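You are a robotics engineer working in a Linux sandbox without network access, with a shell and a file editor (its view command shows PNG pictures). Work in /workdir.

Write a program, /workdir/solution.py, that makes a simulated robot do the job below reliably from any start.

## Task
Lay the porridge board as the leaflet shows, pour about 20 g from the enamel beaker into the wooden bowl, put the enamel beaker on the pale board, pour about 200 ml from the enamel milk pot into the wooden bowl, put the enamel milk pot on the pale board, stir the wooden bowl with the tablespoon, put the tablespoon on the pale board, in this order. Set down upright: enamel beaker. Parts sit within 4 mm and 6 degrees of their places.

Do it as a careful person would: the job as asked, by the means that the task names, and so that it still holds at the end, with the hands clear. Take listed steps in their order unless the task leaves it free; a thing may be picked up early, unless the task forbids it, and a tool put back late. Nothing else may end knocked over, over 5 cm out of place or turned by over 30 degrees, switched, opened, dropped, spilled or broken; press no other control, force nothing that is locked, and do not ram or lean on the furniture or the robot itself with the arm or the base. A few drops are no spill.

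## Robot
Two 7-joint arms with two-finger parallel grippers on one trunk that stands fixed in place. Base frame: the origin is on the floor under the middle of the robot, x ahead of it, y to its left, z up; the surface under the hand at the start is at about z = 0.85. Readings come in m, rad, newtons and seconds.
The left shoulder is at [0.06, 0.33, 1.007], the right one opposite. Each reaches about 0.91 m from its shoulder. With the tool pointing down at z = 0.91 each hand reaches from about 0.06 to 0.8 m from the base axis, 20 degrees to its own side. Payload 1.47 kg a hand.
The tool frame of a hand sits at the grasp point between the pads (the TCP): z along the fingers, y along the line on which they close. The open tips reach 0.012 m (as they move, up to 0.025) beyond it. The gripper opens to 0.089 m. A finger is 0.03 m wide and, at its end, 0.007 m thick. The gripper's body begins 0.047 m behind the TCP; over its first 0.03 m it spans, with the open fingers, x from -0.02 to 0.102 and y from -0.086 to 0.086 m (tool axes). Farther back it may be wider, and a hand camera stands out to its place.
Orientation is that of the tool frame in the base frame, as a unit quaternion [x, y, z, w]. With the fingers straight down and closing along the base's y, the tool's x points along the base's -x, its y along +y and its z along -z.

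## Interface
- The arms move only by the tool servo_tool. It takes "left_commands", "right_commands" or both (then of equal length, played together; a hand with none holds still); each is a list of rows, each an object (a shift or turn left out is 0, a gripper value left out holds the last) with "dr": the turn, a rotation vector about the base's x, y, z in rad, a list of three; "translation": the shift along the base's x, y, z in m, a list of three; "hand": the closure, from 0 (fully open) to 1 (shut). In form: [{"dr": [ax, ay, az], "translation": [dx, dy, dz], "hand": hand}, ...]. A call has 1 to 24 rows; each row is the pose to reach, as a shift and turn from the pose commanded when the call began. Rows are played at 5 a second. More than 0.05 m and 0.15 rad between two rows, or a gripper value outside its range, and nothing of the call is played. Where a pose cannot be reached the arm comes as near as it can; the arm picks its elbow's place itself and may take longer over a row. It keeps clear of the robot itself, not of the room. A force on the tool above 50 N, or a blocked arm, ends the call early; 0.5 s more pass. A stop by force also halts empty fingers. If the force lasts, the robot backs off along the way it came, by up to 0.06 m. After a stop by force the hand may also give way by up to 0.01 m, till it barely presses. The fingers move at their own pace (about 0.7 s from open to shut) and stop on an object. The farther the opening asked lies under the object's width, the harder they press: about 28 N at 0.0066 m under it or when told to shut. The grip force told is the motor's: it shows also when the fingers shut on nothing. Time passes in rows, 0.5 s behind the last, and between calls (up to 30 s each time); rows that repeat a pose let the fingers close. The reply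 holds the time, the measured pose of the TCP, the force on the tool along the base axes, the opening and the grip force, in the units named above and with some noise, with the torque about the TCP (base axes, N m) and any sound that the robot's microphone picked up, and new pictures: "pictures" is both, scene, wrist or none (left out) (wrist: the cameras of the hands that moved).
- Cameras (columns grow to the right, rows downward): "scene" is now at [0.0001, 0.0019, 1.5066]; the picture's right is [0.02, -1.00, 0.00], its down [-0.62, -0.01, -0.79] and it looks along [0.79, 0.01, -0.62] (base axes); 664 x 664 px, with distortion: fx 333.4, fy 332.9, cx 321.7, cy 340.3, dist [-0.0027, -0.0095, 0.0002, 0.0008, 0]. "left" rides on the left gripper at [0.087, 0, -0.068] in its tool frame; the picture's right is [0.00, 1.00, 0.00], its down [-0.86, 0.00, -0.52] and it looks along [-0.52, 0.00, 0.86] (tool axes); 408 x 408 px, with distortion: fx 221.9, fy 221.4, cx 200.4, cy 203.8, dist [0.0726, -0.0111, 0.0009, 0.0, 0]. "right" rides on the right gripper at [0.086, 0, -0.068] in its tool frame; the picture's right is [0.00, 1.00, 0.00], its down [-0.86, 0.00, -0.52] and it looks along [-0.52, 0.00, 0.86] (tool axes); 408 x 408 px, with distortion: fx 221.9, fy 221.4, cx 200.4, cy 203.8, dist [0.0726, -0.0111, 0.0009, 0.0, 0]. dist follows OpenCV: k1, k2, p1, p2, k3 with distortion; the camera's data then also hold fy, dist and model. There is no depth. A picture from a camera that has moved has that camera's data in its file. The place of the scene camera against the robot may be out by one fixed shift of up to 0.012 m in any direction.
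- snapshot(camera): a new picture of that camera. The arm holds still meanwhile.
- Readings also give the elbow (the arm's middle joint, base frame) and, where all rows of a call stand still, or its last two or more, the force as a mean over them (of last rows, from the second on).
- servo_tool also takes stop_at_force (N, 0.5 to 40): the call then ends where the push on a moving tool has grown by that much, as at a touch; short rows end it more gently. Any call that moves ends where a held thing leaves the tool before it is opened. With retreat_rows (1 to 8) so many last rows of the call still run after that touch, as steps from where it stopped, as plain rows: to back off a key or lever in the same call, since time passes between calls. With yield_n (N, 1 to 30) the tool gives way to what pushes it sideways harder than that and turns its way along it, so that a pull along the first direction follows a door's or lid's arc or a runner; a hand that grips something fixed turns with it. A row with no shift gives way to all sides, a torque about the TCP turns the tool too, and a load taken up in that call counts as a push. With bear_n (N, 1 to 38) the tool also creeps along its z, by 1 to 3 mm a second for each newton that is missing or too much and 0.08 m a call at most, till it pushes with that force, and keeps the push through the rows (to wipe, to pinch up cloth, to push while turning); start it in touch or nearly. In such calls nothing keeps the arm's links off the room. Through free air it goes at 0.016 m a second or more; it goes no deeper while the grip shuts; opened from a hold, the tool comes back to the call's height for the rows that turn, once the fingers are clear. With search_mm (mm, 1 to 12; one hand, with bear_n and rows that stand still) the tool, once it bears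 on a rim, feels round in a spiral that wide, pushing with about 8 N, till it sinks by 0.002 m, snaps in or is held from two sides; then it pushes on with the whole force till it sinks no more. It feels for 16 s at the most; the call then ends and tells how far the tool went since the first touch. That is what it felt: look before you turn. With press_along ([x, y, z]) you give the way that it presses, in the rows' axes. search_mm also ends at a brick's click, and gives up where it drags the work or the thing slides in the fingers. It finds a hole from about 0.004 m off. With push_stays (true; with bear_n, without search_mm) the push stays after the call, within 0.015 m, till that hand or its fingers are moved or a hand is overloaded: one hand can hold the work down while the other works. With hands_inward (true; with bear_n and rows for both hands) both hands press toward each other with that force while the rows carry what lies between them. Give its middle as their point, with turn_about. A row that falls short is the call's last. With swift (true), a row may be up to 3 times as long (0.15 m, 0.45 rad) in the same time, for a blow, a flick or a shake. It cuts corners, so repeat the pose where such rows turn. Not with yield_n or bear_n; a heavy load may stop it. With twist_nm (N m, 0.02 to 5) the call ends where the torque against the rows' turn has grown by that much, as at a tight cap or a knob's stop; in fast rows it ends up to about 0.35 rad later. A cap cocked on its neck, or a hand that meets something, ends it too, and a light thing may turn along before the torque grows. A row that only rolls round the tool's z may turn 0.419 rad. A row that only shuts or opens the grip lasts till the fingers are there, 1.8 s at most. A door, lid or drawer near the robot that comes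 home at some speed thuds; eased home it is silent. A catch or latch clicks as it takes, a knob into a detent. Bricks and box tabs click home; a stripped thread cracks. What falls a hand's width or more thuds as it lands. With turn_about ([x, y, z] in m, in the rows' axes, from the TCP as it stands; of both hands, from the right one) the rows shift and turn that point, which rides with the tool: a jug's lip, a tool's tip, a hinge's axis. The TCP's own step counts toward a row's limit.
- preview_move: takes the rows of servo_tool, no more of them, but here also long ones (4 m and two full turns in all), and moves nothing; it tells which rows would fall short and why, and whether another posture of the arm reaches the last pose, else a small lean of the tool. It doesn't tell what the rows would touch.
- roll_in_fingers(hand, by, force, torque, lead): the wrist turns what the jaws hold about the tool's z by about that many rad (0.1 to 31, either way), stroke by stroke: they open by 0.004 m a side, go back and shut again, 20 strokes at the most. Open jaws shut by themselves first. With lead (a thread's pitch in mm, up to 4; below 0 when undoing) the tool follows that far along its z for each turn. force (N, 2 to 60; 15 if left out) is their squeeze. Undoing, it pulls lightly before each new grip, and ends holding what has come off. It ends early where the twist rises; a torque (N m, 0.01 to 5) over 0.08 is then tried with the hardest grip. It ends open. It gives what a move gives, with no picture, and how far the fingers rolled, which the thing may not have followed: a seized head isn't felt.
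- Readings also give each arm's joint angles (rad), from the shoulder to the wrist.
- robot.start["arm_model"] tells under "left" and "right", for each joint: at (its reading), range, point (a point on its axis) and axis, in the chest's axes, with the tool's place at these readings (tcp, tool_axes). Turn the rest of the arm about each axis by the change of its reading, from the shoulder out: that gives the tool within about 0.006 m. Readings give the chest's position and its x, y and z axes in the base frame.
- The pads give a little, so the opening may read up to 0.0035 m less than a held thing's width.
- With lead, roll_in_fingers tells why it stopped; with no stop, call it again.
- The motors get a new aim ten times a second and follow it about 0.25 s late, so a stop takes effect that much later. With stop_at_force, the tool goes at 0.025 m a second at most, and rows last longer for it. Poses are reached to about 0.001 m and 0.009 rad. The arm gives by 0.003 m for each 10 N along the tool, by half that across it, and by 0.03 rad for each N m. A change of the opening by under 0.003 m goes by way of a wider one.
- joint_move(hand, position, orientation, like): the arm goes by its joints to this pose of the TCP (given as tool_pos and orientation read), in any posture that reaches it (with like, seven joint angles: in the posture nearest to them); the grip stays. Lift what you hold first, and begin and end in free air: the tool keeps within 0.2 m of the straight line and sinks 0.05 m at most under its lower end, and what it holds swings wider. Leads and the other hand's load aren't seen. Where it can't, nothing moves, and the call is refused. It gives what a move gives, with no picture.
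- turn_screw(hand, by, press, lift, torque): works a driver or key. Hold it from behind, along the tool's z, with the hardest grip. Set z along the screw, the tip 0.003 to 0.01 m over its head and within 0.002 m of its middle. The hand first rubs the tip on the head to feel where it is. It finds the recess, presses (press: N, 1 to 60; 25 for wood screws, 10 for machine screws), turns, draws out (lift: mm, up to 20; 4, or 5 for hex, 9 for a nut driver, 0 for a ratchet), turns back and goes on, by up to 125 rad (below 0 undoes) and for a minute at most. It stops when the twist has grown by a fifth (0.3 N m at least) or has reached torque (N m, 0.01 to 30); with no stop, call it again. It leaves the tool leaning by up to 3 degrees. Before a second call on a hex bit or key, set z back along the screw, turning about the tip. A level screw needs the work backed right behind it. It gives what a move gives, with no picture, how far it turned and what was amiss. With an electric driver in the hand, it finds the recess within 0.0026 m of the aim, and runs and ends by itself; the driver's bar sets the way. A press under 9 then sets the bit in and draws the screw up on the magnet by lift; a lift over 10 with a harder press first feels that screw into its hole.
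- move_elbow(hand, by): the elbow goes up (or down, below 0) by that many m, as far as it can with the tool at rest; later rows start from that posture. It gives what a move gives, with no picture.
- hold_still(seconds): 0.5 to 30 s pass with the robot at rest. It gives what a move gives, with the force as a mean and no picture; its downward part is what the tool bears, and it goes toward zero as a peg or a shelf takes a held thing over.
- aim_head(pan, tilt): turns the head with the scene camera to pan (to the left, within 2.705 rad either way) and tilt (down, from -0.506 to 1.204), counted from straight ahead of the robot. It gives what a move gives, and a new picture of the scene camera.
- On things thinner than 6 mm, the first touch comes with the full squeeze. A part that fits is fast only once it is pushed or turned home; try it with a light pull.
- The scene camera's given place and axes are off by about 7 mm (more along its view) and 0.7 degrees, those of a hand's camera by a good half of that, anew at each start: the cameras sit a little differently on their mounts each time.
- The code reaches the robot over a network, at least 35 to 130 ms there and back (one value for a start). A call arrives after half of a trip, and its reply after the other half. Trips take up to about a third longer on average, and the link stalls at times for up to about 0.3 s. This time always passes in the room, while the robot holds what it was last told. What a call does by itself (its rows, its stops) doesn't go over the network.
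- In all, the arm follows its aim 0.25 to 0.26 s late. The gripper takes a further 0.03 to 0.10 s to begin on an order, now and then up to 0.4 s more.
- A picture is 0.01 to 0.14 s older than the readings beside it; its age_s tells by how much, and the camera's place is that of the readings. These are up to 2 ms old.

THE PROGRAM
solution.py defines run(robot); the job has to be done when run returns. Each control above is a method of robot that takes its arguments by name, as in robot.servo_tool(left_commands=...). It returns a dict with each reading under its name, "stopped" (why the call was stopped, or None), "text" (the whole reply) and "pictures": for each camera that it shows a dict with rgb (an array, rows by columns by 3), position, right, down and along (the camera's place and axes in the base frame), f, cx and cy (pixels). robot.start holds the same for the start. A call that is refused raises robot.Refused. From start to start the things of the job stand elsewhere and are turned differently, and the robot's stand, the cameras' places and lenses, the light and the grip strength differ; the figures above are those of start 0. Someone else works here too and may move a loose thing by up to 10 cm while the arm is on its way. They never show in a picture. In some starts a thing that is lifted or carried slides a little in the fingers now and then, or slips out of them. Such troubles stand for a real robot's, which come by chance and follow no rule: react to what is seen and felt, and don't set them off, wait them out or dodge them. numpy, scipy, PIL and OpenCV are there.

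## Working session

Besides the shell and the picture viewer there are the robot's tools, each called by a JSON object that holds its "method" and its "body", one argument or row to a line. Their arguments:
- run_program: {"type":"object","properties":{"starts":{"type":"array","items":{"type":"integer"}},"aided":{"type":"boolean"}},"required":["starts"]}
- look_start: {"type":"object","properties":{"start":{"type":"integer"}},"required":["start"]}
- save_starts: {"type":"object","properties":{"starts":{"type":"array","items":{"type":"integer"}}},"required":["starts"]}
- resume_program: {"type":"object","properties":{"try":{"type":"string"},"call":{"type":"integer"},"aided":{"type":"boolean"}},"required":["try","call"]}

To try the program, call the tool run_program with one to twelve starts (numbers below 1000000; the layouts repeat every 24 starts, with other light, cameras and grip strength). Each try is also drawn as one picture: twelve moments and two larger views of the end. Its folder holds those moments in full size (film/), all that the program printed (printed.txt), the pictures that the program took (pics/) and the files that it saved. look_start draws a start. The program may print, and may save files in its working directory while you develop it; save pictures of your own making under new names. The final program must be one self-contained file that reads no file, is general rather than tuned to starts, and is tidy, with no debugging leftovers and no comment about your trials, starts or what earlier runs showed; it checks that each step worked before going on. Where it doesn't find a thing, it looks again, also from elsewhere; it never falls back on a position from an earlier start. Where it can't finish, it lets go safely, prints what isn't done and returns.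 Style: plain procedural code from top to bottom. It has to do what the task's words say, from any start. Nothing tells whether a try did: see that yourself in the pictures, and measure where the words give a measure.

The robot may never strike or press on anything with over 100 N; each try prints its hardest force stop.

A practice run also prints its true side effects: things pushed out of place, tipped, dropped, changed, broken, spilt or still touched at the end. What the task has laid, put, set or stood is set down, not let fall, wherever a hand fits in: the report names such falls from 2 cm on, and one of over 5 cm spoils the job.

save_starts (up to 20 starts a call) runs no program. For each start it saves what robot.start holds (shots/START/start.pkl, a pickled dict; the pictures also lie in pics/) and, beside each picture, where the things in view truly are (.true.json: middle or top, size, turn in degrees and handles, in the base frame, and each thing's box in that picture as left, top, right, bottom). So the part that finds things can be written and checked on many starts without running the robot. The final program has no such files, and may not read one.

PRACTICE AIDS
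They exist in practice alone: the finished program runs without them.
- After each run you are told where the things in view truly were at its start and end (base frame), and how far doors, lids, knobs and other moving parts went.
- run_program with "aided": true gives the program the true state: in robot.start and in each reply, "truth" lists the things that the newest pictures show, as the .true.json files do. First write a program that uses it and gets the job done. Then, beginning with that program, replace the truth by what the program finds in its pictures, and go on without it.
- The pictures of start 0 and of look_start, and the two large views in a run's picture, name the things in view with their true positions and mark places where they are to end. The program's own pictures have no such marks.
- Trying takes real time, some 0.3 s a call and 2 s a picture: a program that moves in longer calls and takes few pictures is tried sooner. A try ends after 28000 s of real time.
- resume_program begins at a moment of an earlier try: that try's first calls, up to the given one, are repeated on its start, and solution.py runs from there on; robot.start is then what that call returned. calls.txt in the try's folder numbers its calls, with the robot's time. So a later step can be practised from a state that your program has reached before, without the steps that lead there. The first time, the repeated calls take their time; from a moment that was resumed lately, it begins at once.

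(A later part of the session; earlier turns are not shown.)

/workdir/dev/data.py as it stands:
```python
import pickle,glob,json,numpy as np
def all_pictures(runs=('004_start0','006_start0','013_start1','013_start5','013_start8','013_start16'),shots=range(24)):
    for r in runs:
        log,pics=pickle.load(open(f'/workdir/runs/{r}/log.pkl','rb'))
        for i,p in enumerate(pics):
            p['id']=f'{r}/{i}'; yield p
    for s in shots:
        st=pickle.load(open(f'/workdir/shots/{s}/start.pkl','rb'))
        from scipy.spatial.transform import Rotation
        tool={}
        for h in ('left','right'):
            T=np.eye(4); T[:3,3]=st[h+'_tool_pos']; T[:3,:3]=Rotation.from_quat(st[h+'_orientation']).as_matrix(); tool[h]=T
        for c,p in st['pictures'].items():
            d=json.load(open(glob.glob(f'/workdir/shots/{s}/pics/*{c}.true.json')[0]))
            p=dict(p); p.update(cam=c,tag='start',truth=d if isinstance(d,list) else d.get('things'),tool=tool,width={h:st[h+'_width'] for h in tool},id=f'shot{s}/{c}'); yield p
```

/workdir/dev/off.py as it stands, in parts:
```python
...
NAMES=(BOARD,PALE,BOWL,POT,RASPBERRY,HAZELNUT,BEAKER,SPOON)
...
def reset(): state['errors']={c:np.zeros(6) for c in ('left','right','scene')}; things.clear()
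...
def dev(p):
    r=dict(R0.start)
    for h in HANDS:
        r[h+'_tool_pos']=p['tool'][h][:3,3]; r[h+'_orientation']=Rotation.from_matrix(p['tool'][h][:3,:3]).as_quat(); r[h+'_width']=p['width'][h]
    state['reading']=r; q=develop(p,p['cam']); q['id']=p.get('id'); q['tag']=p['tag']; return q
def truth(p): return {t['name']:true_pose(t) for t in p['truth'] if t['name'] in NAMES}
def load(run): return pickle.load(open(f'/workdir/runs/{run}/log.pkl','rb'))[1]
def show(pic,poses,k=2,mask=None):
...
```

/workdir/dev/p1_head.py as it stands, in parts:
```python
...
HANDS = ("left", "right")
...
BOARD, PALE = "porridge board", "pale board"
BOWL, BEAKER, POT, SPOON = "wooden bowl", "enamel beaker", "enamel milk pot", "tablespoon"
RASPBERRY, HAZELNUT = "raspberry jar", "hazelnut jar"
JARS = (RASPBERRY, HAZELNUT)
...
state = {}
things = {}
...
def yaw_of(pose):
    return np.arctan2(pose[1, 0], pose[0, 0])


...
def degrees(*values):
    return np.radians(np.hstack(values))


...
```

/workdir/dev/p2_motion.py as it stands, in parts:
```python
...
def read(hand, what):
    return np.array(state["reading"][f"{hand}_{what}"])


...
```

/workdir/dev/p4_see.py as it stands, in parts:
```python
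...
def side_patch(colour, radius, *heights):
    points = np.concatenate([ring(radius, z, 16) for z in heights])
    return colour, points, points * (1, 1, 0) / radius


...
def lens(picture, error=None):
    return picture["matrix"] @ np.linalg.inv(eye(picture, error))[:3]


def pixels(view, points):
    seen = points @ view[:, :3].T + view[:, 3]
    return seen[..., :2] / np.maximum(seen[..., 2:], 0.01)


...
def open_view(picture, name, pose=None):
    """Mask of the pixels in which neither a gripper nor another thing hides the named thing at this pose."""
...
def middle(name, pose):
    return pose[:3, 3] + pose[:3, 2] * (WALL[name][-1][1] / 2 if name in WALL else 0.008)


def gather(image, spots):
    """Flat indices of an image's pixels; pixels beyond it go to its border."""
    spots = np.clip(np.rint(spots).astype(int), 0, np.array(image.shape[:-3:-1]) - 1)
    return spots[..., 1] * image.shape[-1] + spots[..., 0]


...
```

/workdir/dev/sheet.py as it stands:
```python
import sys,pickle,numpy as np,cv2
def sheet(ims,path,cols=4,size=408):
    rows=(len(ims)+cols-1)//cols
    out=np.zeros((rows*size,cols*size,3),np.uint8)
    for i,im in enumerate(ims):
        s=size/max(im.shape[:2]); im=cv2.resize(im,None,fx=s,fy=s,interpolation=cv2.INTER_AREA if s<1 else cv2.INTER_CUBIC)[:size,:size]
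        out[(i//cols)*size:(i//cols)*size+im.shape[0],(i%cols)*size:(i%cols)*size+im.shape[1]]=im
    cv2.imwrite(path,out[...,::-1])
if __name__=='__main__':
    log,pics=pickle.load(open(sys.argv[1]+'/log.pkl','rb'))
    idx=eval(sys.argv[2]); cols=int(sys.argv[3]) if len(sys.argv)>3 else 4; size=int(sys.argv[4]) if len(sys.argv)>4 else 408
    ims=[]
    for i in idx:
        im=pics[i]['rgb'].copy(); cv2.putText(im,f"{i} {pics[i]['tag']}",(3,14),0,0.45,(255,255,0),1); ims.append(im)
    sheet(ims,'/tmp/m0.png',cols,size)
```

View /tmp/m0.png

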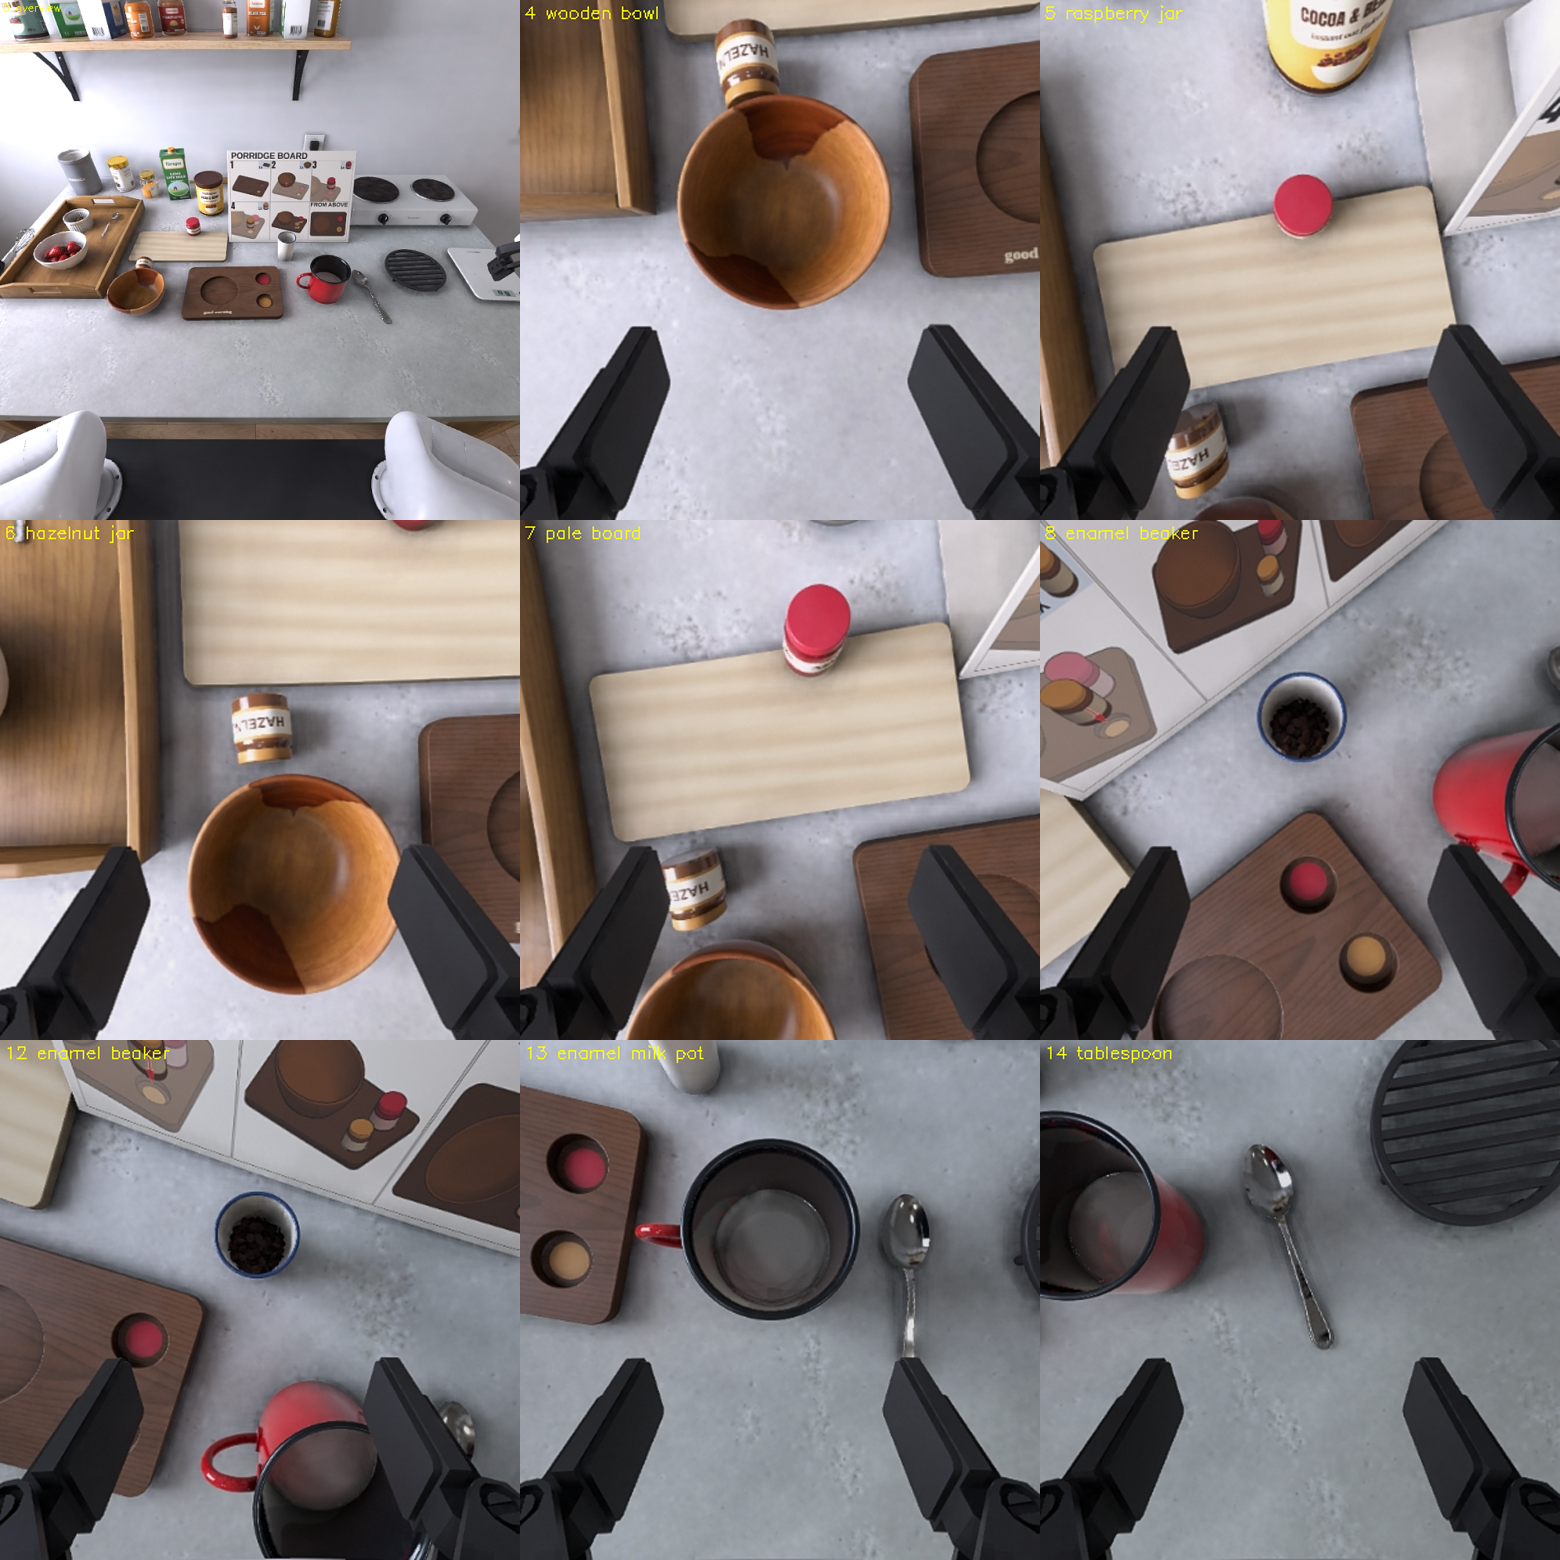

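```bash
cd /workdir && cat > /tmp/t10.py <<'E'
exec(open('/workdir/dev/off.py').read())
ims={BEAKER:[],SPOON:[],RASPBERRY:[],HAZELNUT:[]}
for p in all_pictures(runs=()):
    if p['cam']!='scene': continue
    reset(); pic=dev(p); T=truth(p)
    print(p['id'][4:-6].rjust(2),' | '.join(f"{n[:4] if n[0]!='e' else n[7:11]} {T[n][0,3]:.2f} {T[n][1,3]:5.2f}"+(f" {np.degrees(yaw_of(T[n])):4.0f}" if n in (BOARD,SPOON,POT,PALE) else '') if n in T else n[:4]+' -' for n in NAMES))
    for n in ims:
        if n not in T: continue
        u,v=pixels(lens(pic),middle(n,T[n])).astype(int); r=45 if n==SPOON else 28
        ims[n].append(np.clip(pic['rgb'][v-r:v+r,u-r:u+r],0,255).astype(np.uint8))
sheet(ims[BEAKER]+ims[SPOON],'/tmp/m0.png',8,190)
sheet(ims[RASPBERRY]+ims[HAZELNUT],'/tmp/m1.png',8,190)
E
python3 /tmp/t10.py
```

```text
 0 porr 0.52  0.06  -90 | pale 0.73  0.24  -87 | wood 0.52  0.30 | milk 0.52 -0.24   93 | rasp 0.71  0.30 | haze 0.78  0.17 | beak 0.70 -0.07 | tabl 0.59 -0.38  179
 1 porr 0.50  0.03  -89 | pale 0.72  0.23  -90 | wood 0.54  0.27 | milk 0.56 -0.23  150 | rasp 0.73  0.31 | haze 0.68  0.05 | beak 0.68 -0.03 | tabl 0.62 -0.37    2
 2 porr 0.53  0.00  -92 | pale 0.72  0.18  -90 | wood 0.55  0.24 | milk 0.47 -0.24 -153 | rasp 0.69 -0.01 | haze 0.78  0.18 | beak 0.65 -0.30 | tabl 0.51 -0.41   17
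 3 porr 0.47 -0.02   85 | pale 0.71  0.24  -90 | wood 0.50  0.25 | milk 0.50 -0.25    1 | rasp 0.65  0.15 | haze 0.68 -0.01 | beak 0.68 -0.18 | tabl 0.56 -0.38    4
 4 porr 0.50  0.07  -82 | pale 0.72  0.28  -90 | wood 0.50  0.36 | milk 0.60 -0.20 -178 | rasp 0.74  0.29 | haze 0.71  0.17 | beak 0.68 -0.06 | tabl 0.61 -0.31   -9
 5 porr 0.50  0.01  -87 | pale 0.72  0.19  -91 | wood 0.51  0.25 | milk 0.51 -0.24   83 | rasp 0.69 -0.02 | haze 0.72  0.11 | beak 0.69 -0.20 | tabl 0.59 -0.36  168
 6 porr 0.47  0.07  -90 | pale 0.73  0.24  -92 | wood 0.51  0.31 | milk 0.53 -0.19   89 | rasp 0.66  0.28 | haze 0.79  0.27 | beak 0.66  0.01 | tabl 0.50 -0.30   -9
 7 porr 0.46  0.02 -168 | pale 0.74  0.24  -91 | wood 0.55  0.24 | milk 0.49 -0.18 -180 | rasp 0.69  0.04 | haze 0.72  0.35 | beak 0.70 -0.18 | tabl 0.43 -0.33   28
 8 porr 0.52  0.04  -89 | pale 0.72  0.23  -90 | wood 0.49  0.31 | milk 0.53 -0.23  100 | rasp 0.79  0.20 | haze 0.60  0.33 | beak 0.67 -0.12 | tabl 0.51 -0.36   16
 9 porr 0.48  0.03  -98 | pale 0.73  0.24  -88 | wood 0.49  0.29 | milk 0.63 -0.22 -140 | rasp 0.80  0.12 | haze 0.72  0.12 | beak 0.66 -0.09 | tabl 0.58 -0.37    9
10 porr 0.53  0.10  -90 | pale 0.72  0.28  -90 | wood 0.46  0.36 | milk 0.54 -0.16  115 | rasp 0.74  0.34 | haze 0.78  0.22 | beak 0.67 -0.11 | tabl 0.52 -0.28 -173
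11 porr 0.53  0.05  -90 | pale 0.72  0.23  -90 | wood 0.52  0.29 | milk 0.53 -0.21  173 | rasp 0.76  0.27 | haze 0.68  0.25 | beak 0.66 -0.16 | tabl 0.48 -0.34  170
12 porr 0.51  0.07  -88 | pale 0.72  0.24  -88 | wood 0.53  0.32 | milk 0.47 -0.17 -153 | rasp 0.73  0.31 | haze 0.78  0.13 | beak 0.66 -0.10 | tabl 0.52 -0.34  -17
13 porr 0.47  0.08   14 | pale 0.73  0.24  -88 | wood 0.49  0.32 | milk 0.51 -0.19   96 | rasp 0.79  0.16 | haze 0.70  0.06 | beak 0.65 -0.14 | tabl 0.58 -0.30 -179
14 porr 0.52  0.09  -89 | pale 0.72  0.29  -88 | wood 0.50  0.37 | milk 0.50 -0.19   74 | rasp 0.68  0.14 | haze 0.78  0.21 | beak 0.65 -0.21 | tabl 0.59 -0.33    6
15 porr 0.47  0.09  -91 | pale 0.72  0.29  -91 | wood 0.51  0.35 | milk 0.48 -0.17  -10 | rasp 0.77  0.24 | haze 0.68  0.17 | beak 0.65 -0.16 | tabl 0.62 -0.29   -2
16 porr 0.51  0.15  -90 | pale - | wood 0.50  0.41 | milk 0.54 -0.11 -121 | rasp 0.77  0.23 | haze 0.68  0.34 | beak 0.69  0.09 | tabl 0.69 -0.21   81
17 porr 0.53  0.05  -90 | pale 0.72  0.23  -90 | wood 0.49  0.32 | milk 0.52 -0.25  175 | rasp 0.65  0.30 | haze 0.73  0.29 | beak 0.66 -0.20 | tabl 0.57 -0.37    5
18 porr 0.51  0.07  -89 | pale 0.72  0.23  -90 | wood 0.50  0.32 | milk 0.54 -0.19   -3 | rasp 0.73  0.30 | haze 0.70  0.09 | beak 0.68 -0.07 | tabl 0.58 -0.36 -175
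19 porr 0.52  0.04  -94 | pale 0.72  0.24  -91 | wood 0.51  0.31 | milk 0.46 -0.20  -61 | rasp 0.65  0.29 | haze 0.75  0.16 | beak 0.65 -0.22 | tabl 0.53 -0.36    2
20 porr 0.51  0.06  -92 | pale 0.72  0.23  -90 | wood 0.51  0.30 | milk 0.50 -0.21   83 | rasp 0.65  0.31 | haze 0.72  0.32 | beak 0.63 -0.20 | tabl 0.55 -0.33   -9
21 porr 0.53  0.15  -90 | pale 0.72  0.34  -90 | wood 0.47  0.39 | milk 0.52 -0.09   90 | rasp 0.70  0.45 | haze 0.69  0.10 | beak 0.69 -0.07 | tabl 0.57 -0.20  -13
22 porr 0.48 -0.02 -174 | pale 0.74  0.19  -90 | wood 0.47  0.24 | milk 0.48 -0.25  -19 | rasp 0.60  0.23 | haze 0.80  0.13 | beak 0.64 -0.27 | tabl 0.55 -0.38   -6
23 porr 0.53 -0.05  -90 | pale 0.73  0.14  -92 | wood 0.48  0.21 | milk 0.52 -0.29   90 | rasp 0.69  0.25 | haze 0.75  0.14 | beak 0.65 -0.28 | tabl 0.56 -0.41  165
```

View /tmp/m0.png

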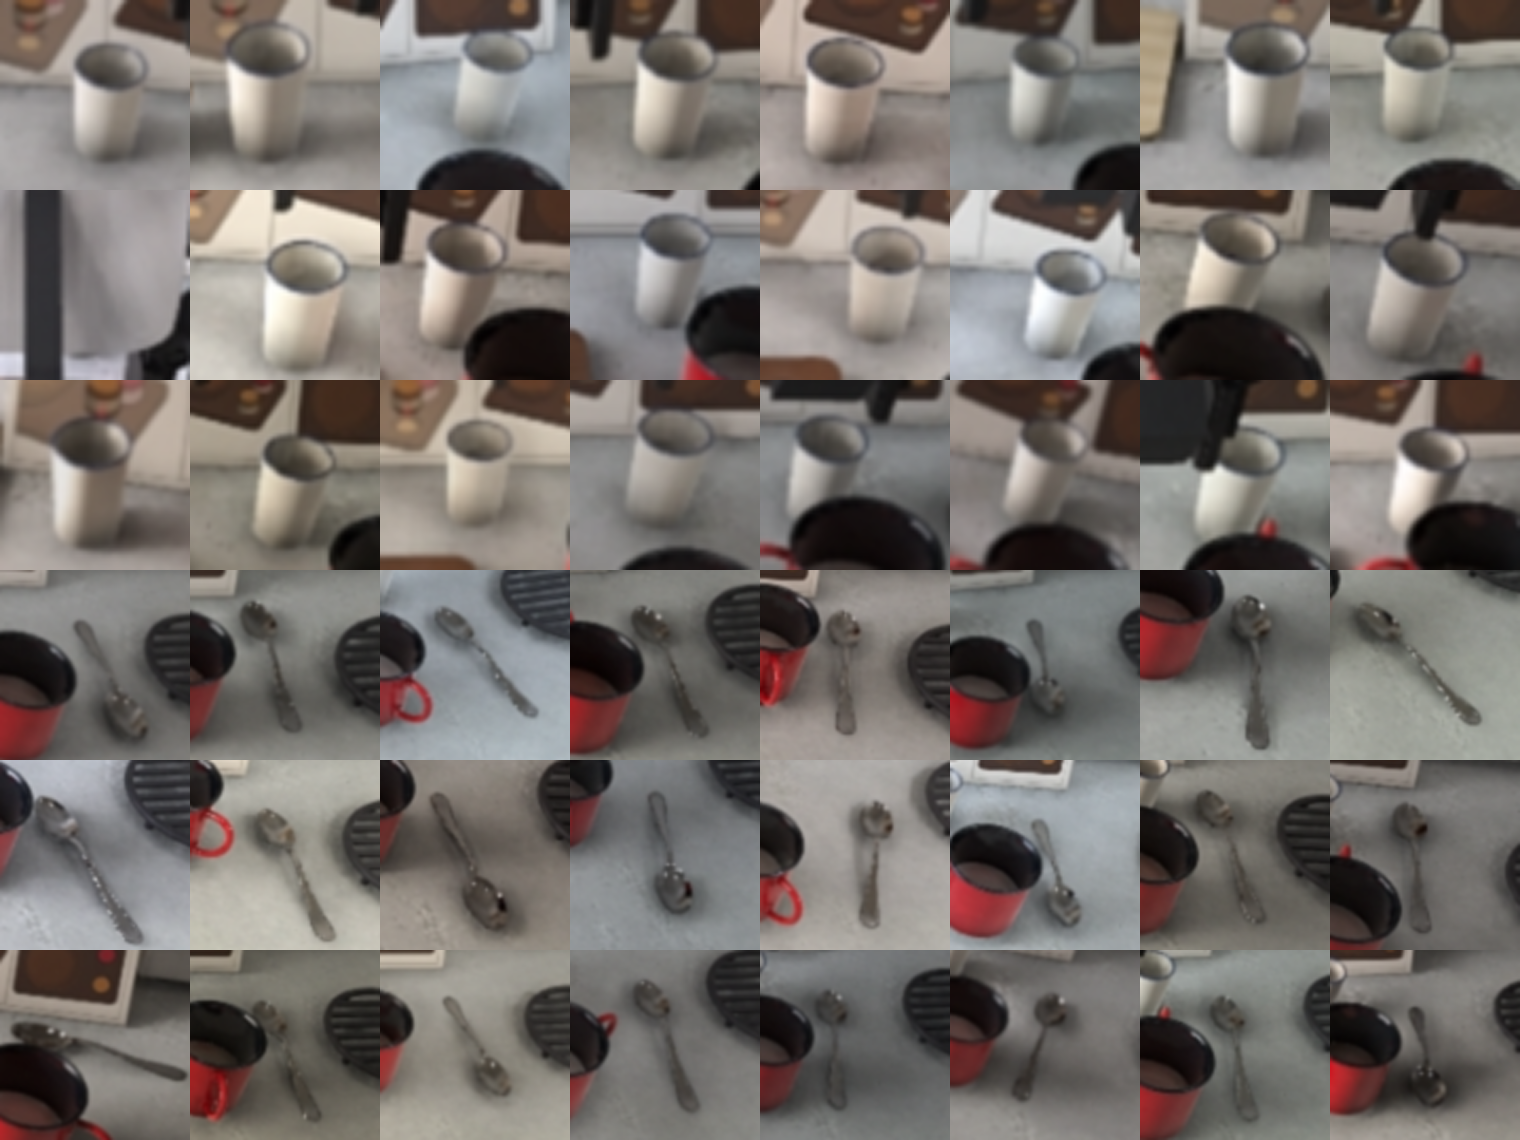

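View /tmp/m1.png

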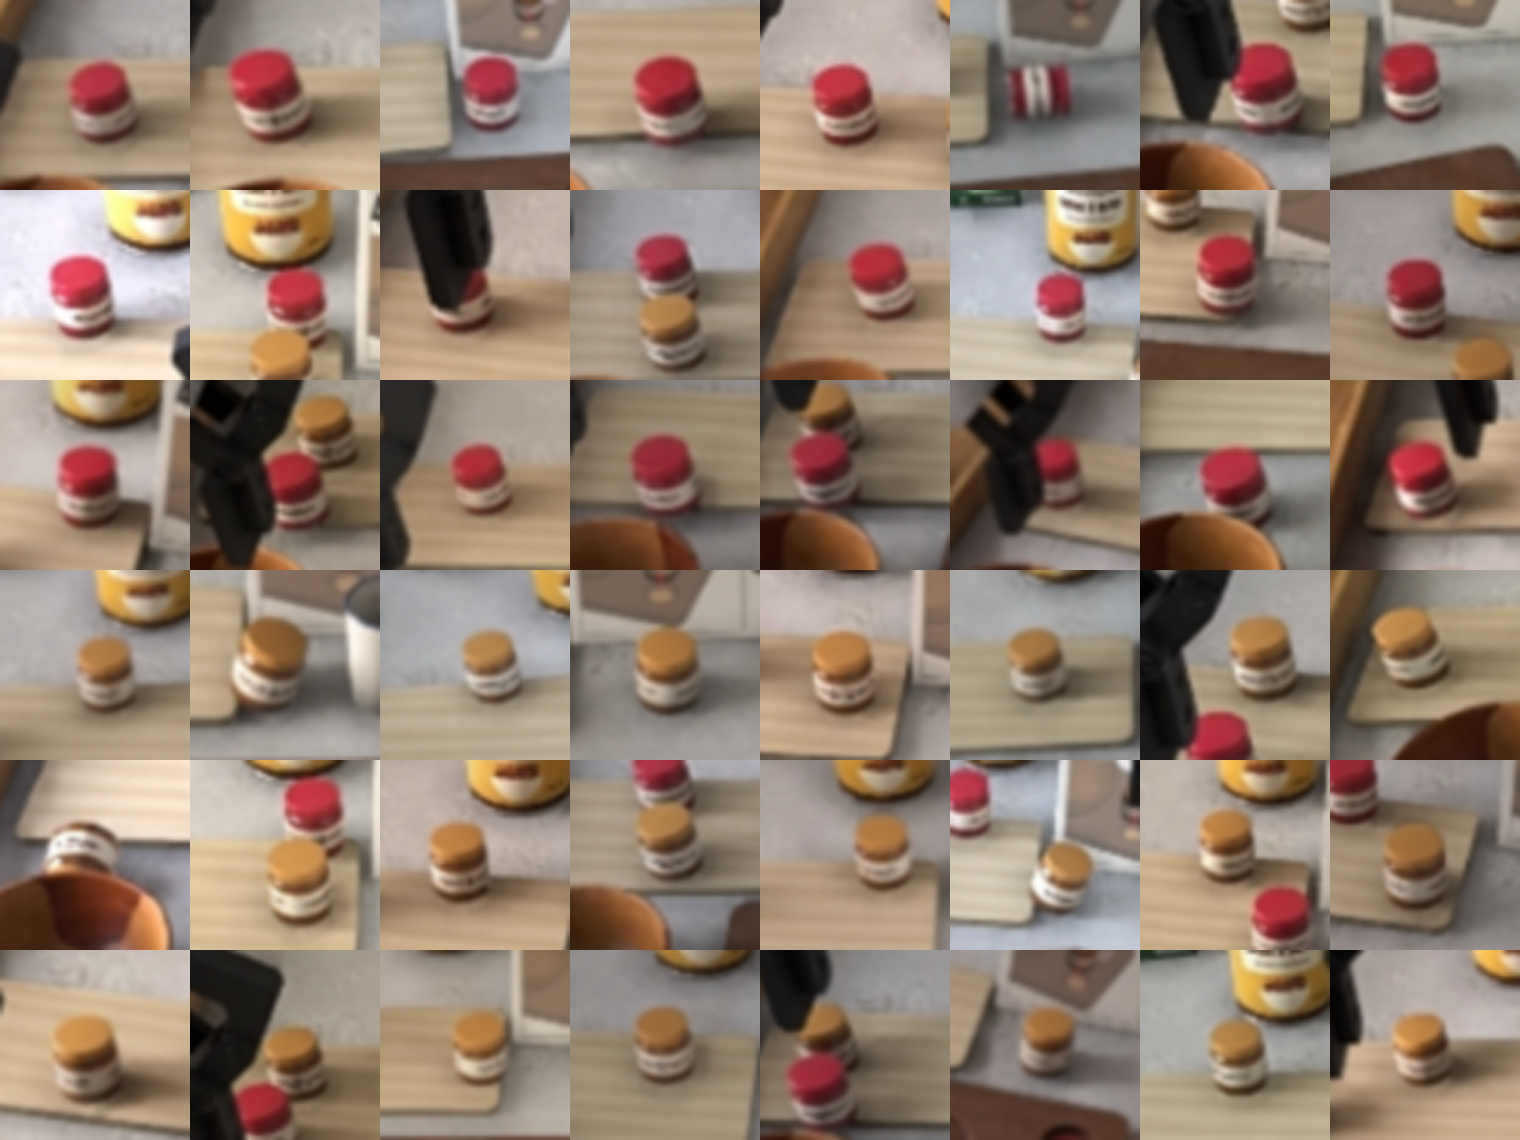

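```bash
cd /workdir && cat >> dev/off.py <<'E'
def calibrate_true(pics,T):
    poses={n:T[n] for n in (BOARD,PALE) if n in T}
    old=dict(things); things.update(T)
    r=fit(poses,pics,{n:(1e-6,)*6 for n in poses},(10,8,5,3,2,2),sorted({p['camera'] for p in pics}))
    things.clear(); things.update(old); return r[1]
def tones_of(pic):
    logs=np.log(np.maximum(pic['rgb'],0)+8)
    tones = cv2.transform(logs, np.array([[1, -1, 0], [0, 1, -1], [1 / 3, 1 / 3, 1 / 3]]))
    samples = tones[::4, ::4].reshape(-1, 3)
    samples = samples[samples[:, 2] >= min(np.log(60), np.median(samples[:, 2]))]
    grey = np.zeros(3)
    for spread in (0.12, 0.08, 0.05, 0.05):
        weights = np.exp(-0.5 * ((samples[:, :2] - grey[:2]) ** 2).sum(1) / spread ** 2) + 1e-9
        grey = weights @ samples / weights.sum()
    return tones-grey
E
cat > /tmp/t11.py <<'E'
exec(open('/workdir/dev/off.py').read())
from collections import defaultdict
S=defaultdict(list)
def collect(pics,T):
    things.update(T)
    for pic in pics:
        tn=tones_of(pic)
        for n in JARS+(BEAKER,):
            if n not in T: continue
            pose=T[n]; 
            if abs(middle(n,pose)[2]-0.8815)>0.03 and n in JARS: continue
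            m=open_view(pic,n,pose); v=lens(pic)@pose; place=(eye(pic)[:3,3]-pose[:3,3])@pose[:3,:3]
            if v[2,3]<0.05: continue
            for z in ((0.003,0.006,0.009,0.015,0.018,0.022,0.027,0.03,0.034,0.037,0.04,0.047) if n in JARS else (0.02,0.05,0.07)):
                _,pts,f=side_patch('',0.024 if n in JARS else 0.025,z); tw=place-pts; ok=(tw*f).sum(1)>0.3*np.linalg.norm(tw,axis=1)
                idx=gather(m,pixels(v,pts[ok])); 
                for i in idx:
                    if m.ravel()[i]: S[n,pic['camera']=='scene',z].append(tn.reshape(-1,3)[i])
for p in all_pictures(runs=(),shots=[s for s in range(24) if s not in (1,5,8,13,7,16)]):
    if p['cam']!='scene': continue
    reset(); pic=dev(p); T=truth(p); calibrate_true([pic],T); collect([pic],T)
for r in ('013_start1','013_start5','013_start8'):
    reset(); P=load(r); T=truth(P[0]); pics=[dev(p) for p in P]; calibrate_true(pics,T)
    T.pop({'1':HAZELNUT,'5':RASPBERRY,'8':HAZELNUT}[r[-1]]); collect(pics[1:],T)
for k in sorted(S):
    a=np.array(S[k]); print(k,len(a),*[np.round(np.percentile(a[:,c],[10,50,90]),2) for c in range(3)])
E
python3 /tmp/t11.py
```

```text
('enamel beaker', False, 0.02) 92 [0.   0.02 0.04] [0.01 0.03 0.05] [-0.37 -0.08  0.24]
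('enamel beaker', False, 0.05) 78 [-0.    0.02  0.05] [-0.02  0.03  0.05] [-0.16  0.25  0.39]
('enamel beaker', False, 0.07) 61 [-0.01  0.02  0.05] [-0.02  0.03  0.05] [-0.2   0.27  0.41]
('enamel beaker', True, 0.02) 73 [0.   0.02 0.04] [0.03 0.05 0.07] [-0.46 -0.18  0.2 ]
('enamel beaker', True, 0.05) 93 [0.   0.02 0.05] [0.03 0.05 0.07] [-0.24  0.08  0.4 ]
('enamel beaker', True, 0.07) 92 [-0.    0.02  0.05] [0.02 0.05 0.07] [-0.24  0.12  0.41]
('hazelnut jar', False, 0.003) 26 [0.12 0.15 0.19] [0.16 0.2  0.25] [-1.15 -0.84 -0.36]
('hazelnut jar', False, 0.006) 24 [0.19 0.23 0.3 ] [0.23 0.26 0.32] [-1.33 -1.09 -0.74]
('hazelnut jar', False, 0.009) 24 [0.22 0.28 0.32] [0.26 0.32 0.37] [-1.25 -0.99 -0.62]
('hazelnut jar', False, 0.015) 19 [0.07 0.11 0.14] [0.09 0.14 0.18] [-0.46 -0.36  0.22]
('hazelnut jar', False, 0.018) 17 [0.05 0.08 0.1 ] [0.06 0.12 0.13] [-0.35 -0.28  0.19]
('hazelnut jar', False, 0.022) 13 [0.06 0.09 0.12] [0.05 0.11 0.12] [-0.58 -0.28  0.03]
('hazelnut jar', False, 0.027) 14 [0.05 0.08 0.1 ] [0.04 0.11 0.13] [-0.39 -0.29  0.18]
('hazelnut jar', False, 0.03) 14 [0.05 0.09 0.11] [0.07 0.12 0.14] [-0.29 -0.24  0.29]
('hazelnut jar', False, 0.034) 14 [0.16 0.19 0.25] [0.19 0.23 0.29] [-0.64 -0.52 -0.01]
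('hazelnut jar', False, 0.037) 13 [0.23 0.29 0.33] [0.23 0.27 0.36] [-0.94 -0.86 -0.34]
('hazelnut jar', False, 0.04) 13 [0.14 0.3  0.35] [0.07 0.23 0.27] [-1.07 -0.99 -0.02]
('hazelnut jar', False, 0.047) 9 [0.3  0.34 0.35] [0.4  0.5  0.53] [-0.85 -0.71 -0.25]
('hazelnut jar', True, 0.003) 94 [0.12 0.16 0.2 ] [0.1  0.23 0.29] [-0.8  -0.54 -0.28]
('hazelnut jar', True, 0.006) 95 [0.15 0.23 0.29] [0.14 0.31 0.39] [-1.12 -0.86 -0.48]
('hazelnut jar', True, 0.009) 95 [0.15 0.24 0.3 ] [0.18 0.3  0.4 ] [-1.13 -0.86 -0.39]
('hazelnut jar', True, 0.015) 95 [0.08 0.13 0.17] [0.1  0.15 0.2 ] [-0.67 -0.29  0.13]
('hazelnut jar', True, 0.018) 97 [0.06 0.1  0.14] [0.08 0.12 0.16] [-0.5  -0.18  0.21]
('hazelnut jar', True, 0.022) 97 [0.05 0.09 0.14] [0.08 0.12 0.16] [-0.53 -0.24  0.22]
('hazelnut jar', True, 0.027) 98 [0.05 0.09 0.14] [0.08 0.11 0.16] [-0.47 -0.17  0.24]
('hazelnut jar', True, 0.03) 98 [0.07 0.1  0.14] [0.09 0.12 0.16] [-0.38 -0.09  0.25]
('hazelnut jar', True, 0.034) 97 [0.09 0.15 0.21] [0.12 0.17 0.22] [-0.54 -0.26  0.1 ]
('hazelnut jar', True, 0.037) 97 [0.15 0.23 0.32] [0.16 0.26 0.35] [-0.92 -0.6  -0.03]
('hazelnut jar', True, 0.04) 97 [0.2  0.31 0.39] [0.2  0.34 0.45] [-1.05 -0.77 -0.1 ]
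('hazelnut jar', True, 0.047) 98 [0.23 0.32 0.37] [0.31 0.44 0.51] [-0.84 -0.57 -0.11]
('raspberry jar', False, 0.003) 35 [0.16 0.27 0.39] [0.11 0.16 0.19] [-1.17 -0.69 -0.29]
('raspberry jar', False, 0.006) 30 [0.41 0.51 0.67] [0.09 0.13 0.19] [-1.51 -1.12 -0.6 ]
('raspberry jar', False, 0.009) 25 [0.48 0.66 0.73] [0.04 0.11 0.14] [-1.28 -1.   -0.56]
('raspberry jar', False, 0.015) 23 [0.14 0.22 0.35] [0.02 0.1  0.13] [-0.56 -0.2   0.22]
('raspberry jar', False, 0.018) 18 [0.04 0.08 0.09] [0.05 0.12 0.15] [-0.25 -0.13  0.36]
('raspberry jar', False, 0.022) 12 [0.02 0.13 0.17] [0.04 0.14 0.16] [-0.58 -0.47  0.45]
('raspberry jar', False, 0.027) 9 [0.05 0.11 0.14] [0.04 0.13 0.15] [-0.54 -0.31  0.45]
('raspberry jar', False, 0.03) 6 [0.08 0.1  0.13] [0.03 0.08 0.11] [-0.13  0.1   0.42]
('raspberry jar', False, 0.034) 6 [0.34 0.56 0.6 ] [-0.02  0.04  0.04] [-0.73 -0.39  0.09]
('raspberry jar', False, 0.037) 4 [0.55 0.69 0.82] [-0.06 -0.03  0.02] [-0.77 -0.32 -0.21]
('raspberry jar', False, 0.04) 3 [0.83 0.9  0.98] [-0.1  -0.09 -0.06] [-0.6  -0.52 -0.3 ]
('raspberry jar', False, 0.047) 3 [1.   1.12 1.2 ] [-0.24 -0.17 -0.17] [-0.55 -0.44 -0.31]
('raspberry jar', True, 0.003) 81 [0.14 0.22 0.33] [-0.01  0.17  0.21] [-1.   -0.58 -0.29]
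('raspberry jar', True, 0.006) 82 [0.23 0.35 0.47] [-0.    0.18  0.23] [-1.13 -0.85 -0.55]
('raspberry jar', True, 0.009) 83 [0.24 0.41 0.55] [0.01 0.16 0.24] [-1.23 -0.9  -0.59]
('raspberry jar', True, 0.015) 85 [0.13 0.19 0.28] [0.04 0.09 0.14] [-0.65 -0.37 -0.01]
('raspberry jar', True, 0.018) 84 [0.1  0.14 0.17] [0.05 0.09 0.13] [-0.5  -0.25  0.12]
('raspberry jar', True, 0.022) 87 [0.08 0.11 0.15] [0.06 0.1  0.15] [-0.52 -0.27  0.08]
('raspberry jar', True, 0.027) 88 [0.09 0.13 0.17] [0.05 0.09 0.15] [-0.5  -0.23  0.11]
('raspberry jar', True, 0.03) 87 [0.12 0.16 0.22] [0.03 0.08 0.12] [-0.39 -0.2   0.13]
('raspberry jar', True, 0.034) 88 [0.21 0.29 0.45] [0.01 0.06 0.12] [-0.69 -0.4  -0.1 ]
('raspberry jar', True, 0.037) 90 [0.27 0.5  0.68] [-0.01  0.04  0.13] [-0.97 -0.66 -0.28]
('raspberry jar', True, 0.04) 93 [0.42 0.68 0.89] [-0.08  0.01  0.11] [-1.13 -0.84 -0.33]
('raspberry jar', True, 0.047) 90 [0.54 0.95 1.14] [-0.19 -0.09  0.07] [-1.11 -0.84 -0.43]
```

```bash
cd /workdir && cat > /tmp/t12.py <<'E'
exec(open('/workdir/dev/off.py').read())
P=load('004_start0'); print([(i,p['cam'],p['tag']) for i,p in enumerate(P)])
reset(); T=truth(P[0]); 
for p in P:
    if p['truth']: T={**truth(p),**T}
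pics=[dev(p) for p in P if p['cam']=='right']; print(calibrate_true(pics,T),state['errors'])
ims=[]
for i in (35,36,37,38):
    pic=dev(P[i]); print(eye(pic)[:3,3],eye(pic)[:3,2]); ims.append(show(pic,{SPOON:T[SPOON]},3))
sheet(ims,'/tmp/m0.png',2,800)
print([t for t in P[36]['truth'] if t['name']==SPOON])
E
python3 /tmp/t12.py
```

```text
[(0, 'scene', ''), (1, 'left', 'board'), (2, 'left', 'board'), (3, 'left', 'board'), (4, 'left', 'board'), (5, 'left', 'board'), (6, 'left', 'board'), (7, 'left', 'board'), (8, 'left', 'board'), (9, 'left', 'board'), (10, 'left', 'board'), (11, 'right', 'board'), (12, 'right', 'board'), (13, 'right', 'board'), (14, 'right', 'board'), (15, 'right', 'board'), (16, 'right', 'board'), (17, 'right', 'board'), (18, 'right', 'board'), (19, 'right', 'board'), (20, 'right', 'board'), (21, 'left', 'wooden bowl'), (22, 'left', 'wooden bowl'), (23, 'left', 'wooden bowl'), (24, 'left', 'wooden bowl'), (25, 'left', 'raspberry jar'), (26, 'left', 'raspberry jar'), (27, 'left', 'raspberry jar'), (28, 'left', 'hazelnut jar'), (29, 'left', 'hazelnut jar'), (30, 'right', 'enamel beaker'), (31, 'right', 'enamel beaker'), (32, 'right', 'enamel beaker'), (33, 'right', 'enamel milk pot'), (34, 'right', 'enamel milk pot'), (35, 'right', 'enamel milk pot'), (36, 'right', 'tablespoon'), (37, 'right', 'tablespoon'), (38, 'right', 'tablespoon')]Traceback (most recent call last):
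  File "/tmp/t12.py", line 6, in <module>
    pics=[dev(p) for p in P if p['cam']=='right']; print(calibrate_true(pics,T),state['errors'])
          ~~~^^^
  File "<string>", line 15, in dev
TypeError: tuple indices must be integers or slices, not tuple
```

View /tmp/m0.png

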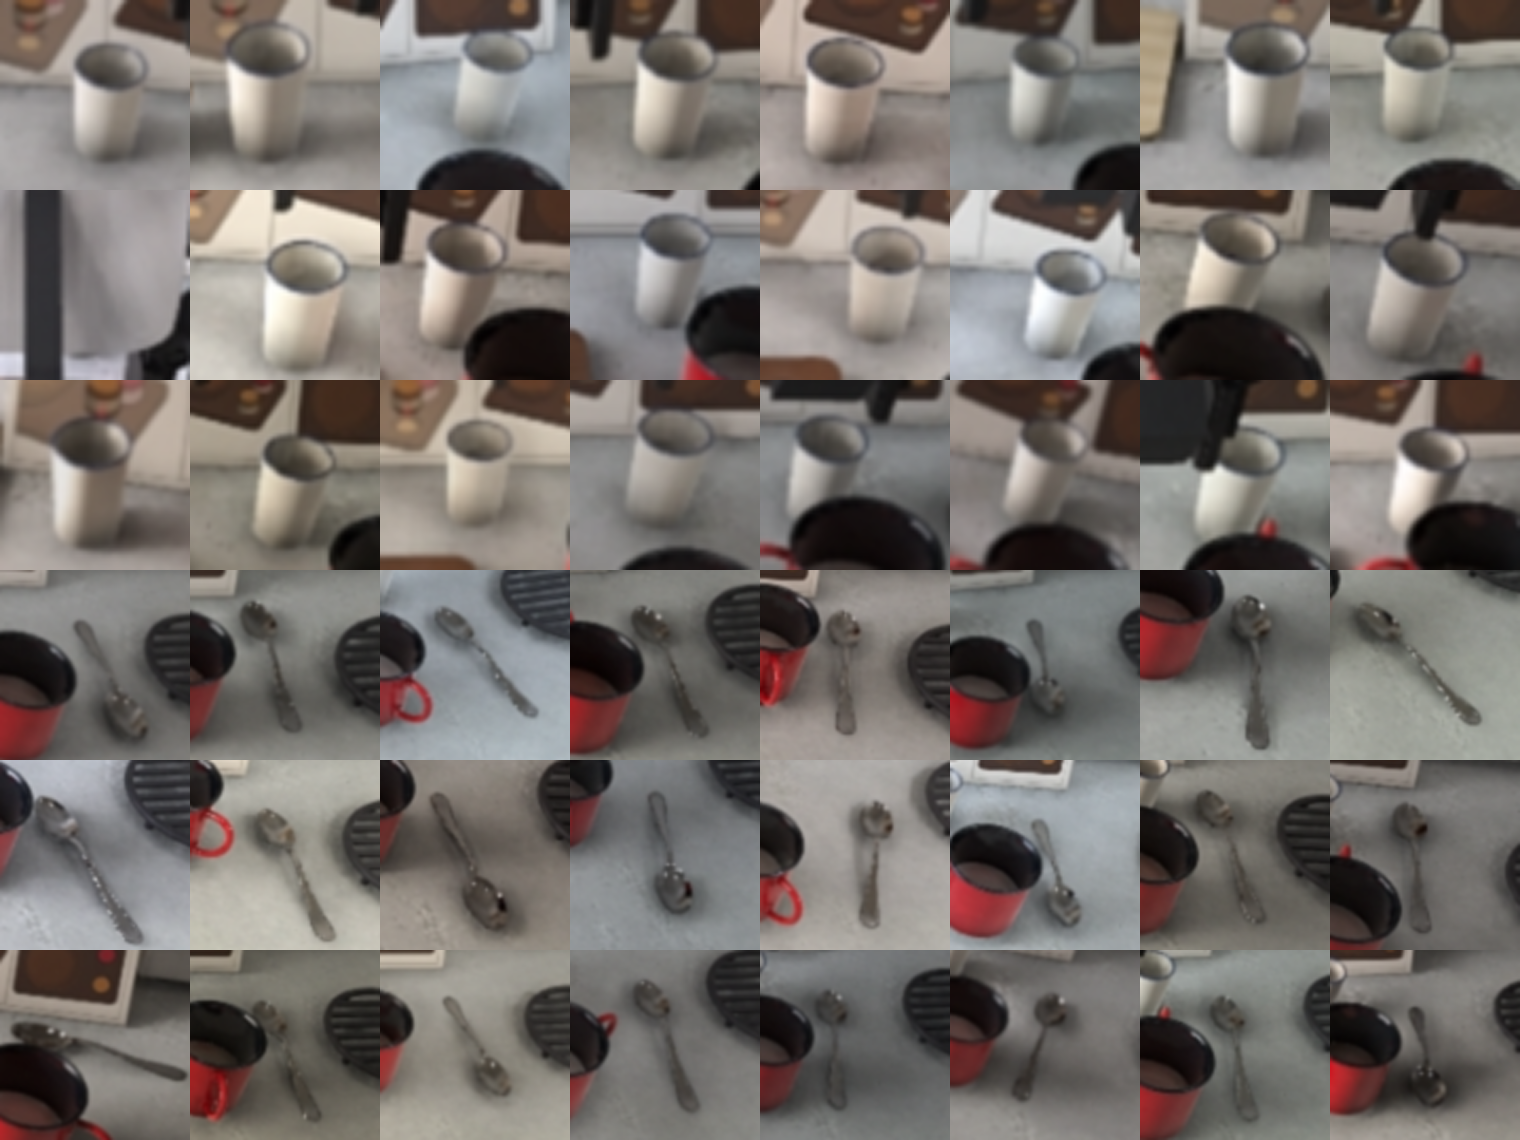

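```bash
cd /workdir && python3 - <<'E'
import pickle
P=pickle.load(open('runs/004_start0/log.pkl','rb'))[1]
print(P[36]['tool'],P[36]['width'])
E
cat >> dev/off.py <<'E'
_load=load
def load(run):
    P=_load(run)
    for p in P:
        for h in HANDS:
            if isinstance(p['tool'][h],tuple):
                a,b=p['tool'][h]; T=np.eye(4); T[:3,3]=a; T[:3,:3]=b if np.ndim(b)==2 else (b.as_matrix() if hasattr(b,'as_matrix') else Rotation.from_quat(b).as_matrix()); p['tool'][h]=T
    return P
E
python3 /tmp/t12.py | tail -n +2
```

```text
{'left': (array([0.2496, 0.4501, 1.1506]), array([[ 9.57344369e-01,  8.76485573e-04,  2.88948077e-01],
       [-8.76485573e-04, -9.99981990e-01,  5.93728926e-03],
       [ 2.88948077e-01, -5.93728926e-03, -9.57326359e-01]])), 'right': (array([ 0.556 , -0.3784,  0.9556]), array([[ 0.86779516,  0.00141913,  0.49692006],
       [ 0.00244794, -0.999996  , -0.00141913],
       [ 0.49691605,  0.00244794, -0.86779516]]))} {'left': 0.0887, 'right': 0.0888}
0.8563165905631659 {'left': array([0., 0., 0., 0., 0., 0.]), 'right': array([-0.0027, -0.0007, -0.0104, -0.0027,  0.0088, -0.0115]), 'scene': array([0., 0., 0., 0., 0., 0.])}
[ 0.3184 -0.2185  1.0908] [ 0.7518 -0.0052 -0.6594]
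[ 0.599  -0.3756  1.0685] [-0.0247 -0.012  -0.9996]
[ 0.5948 -0.3745  1.0706] [ 0.001  -0.0201 -0.9998]
[ 0.574  -0.4594  1.0665] [ 0.0844  0.3534 -0.9317]
[{'name': 'tablespoon', 'centre': [0.594, -0.38, 0.859], 'size': [0.198, 0.041, 0.019], 'yaw': 179.0, 'tilt': 0, 'foot_top_z': [0.85, 0.869], 'handles': [[0.624, -0.381, 0.859]]}]
```

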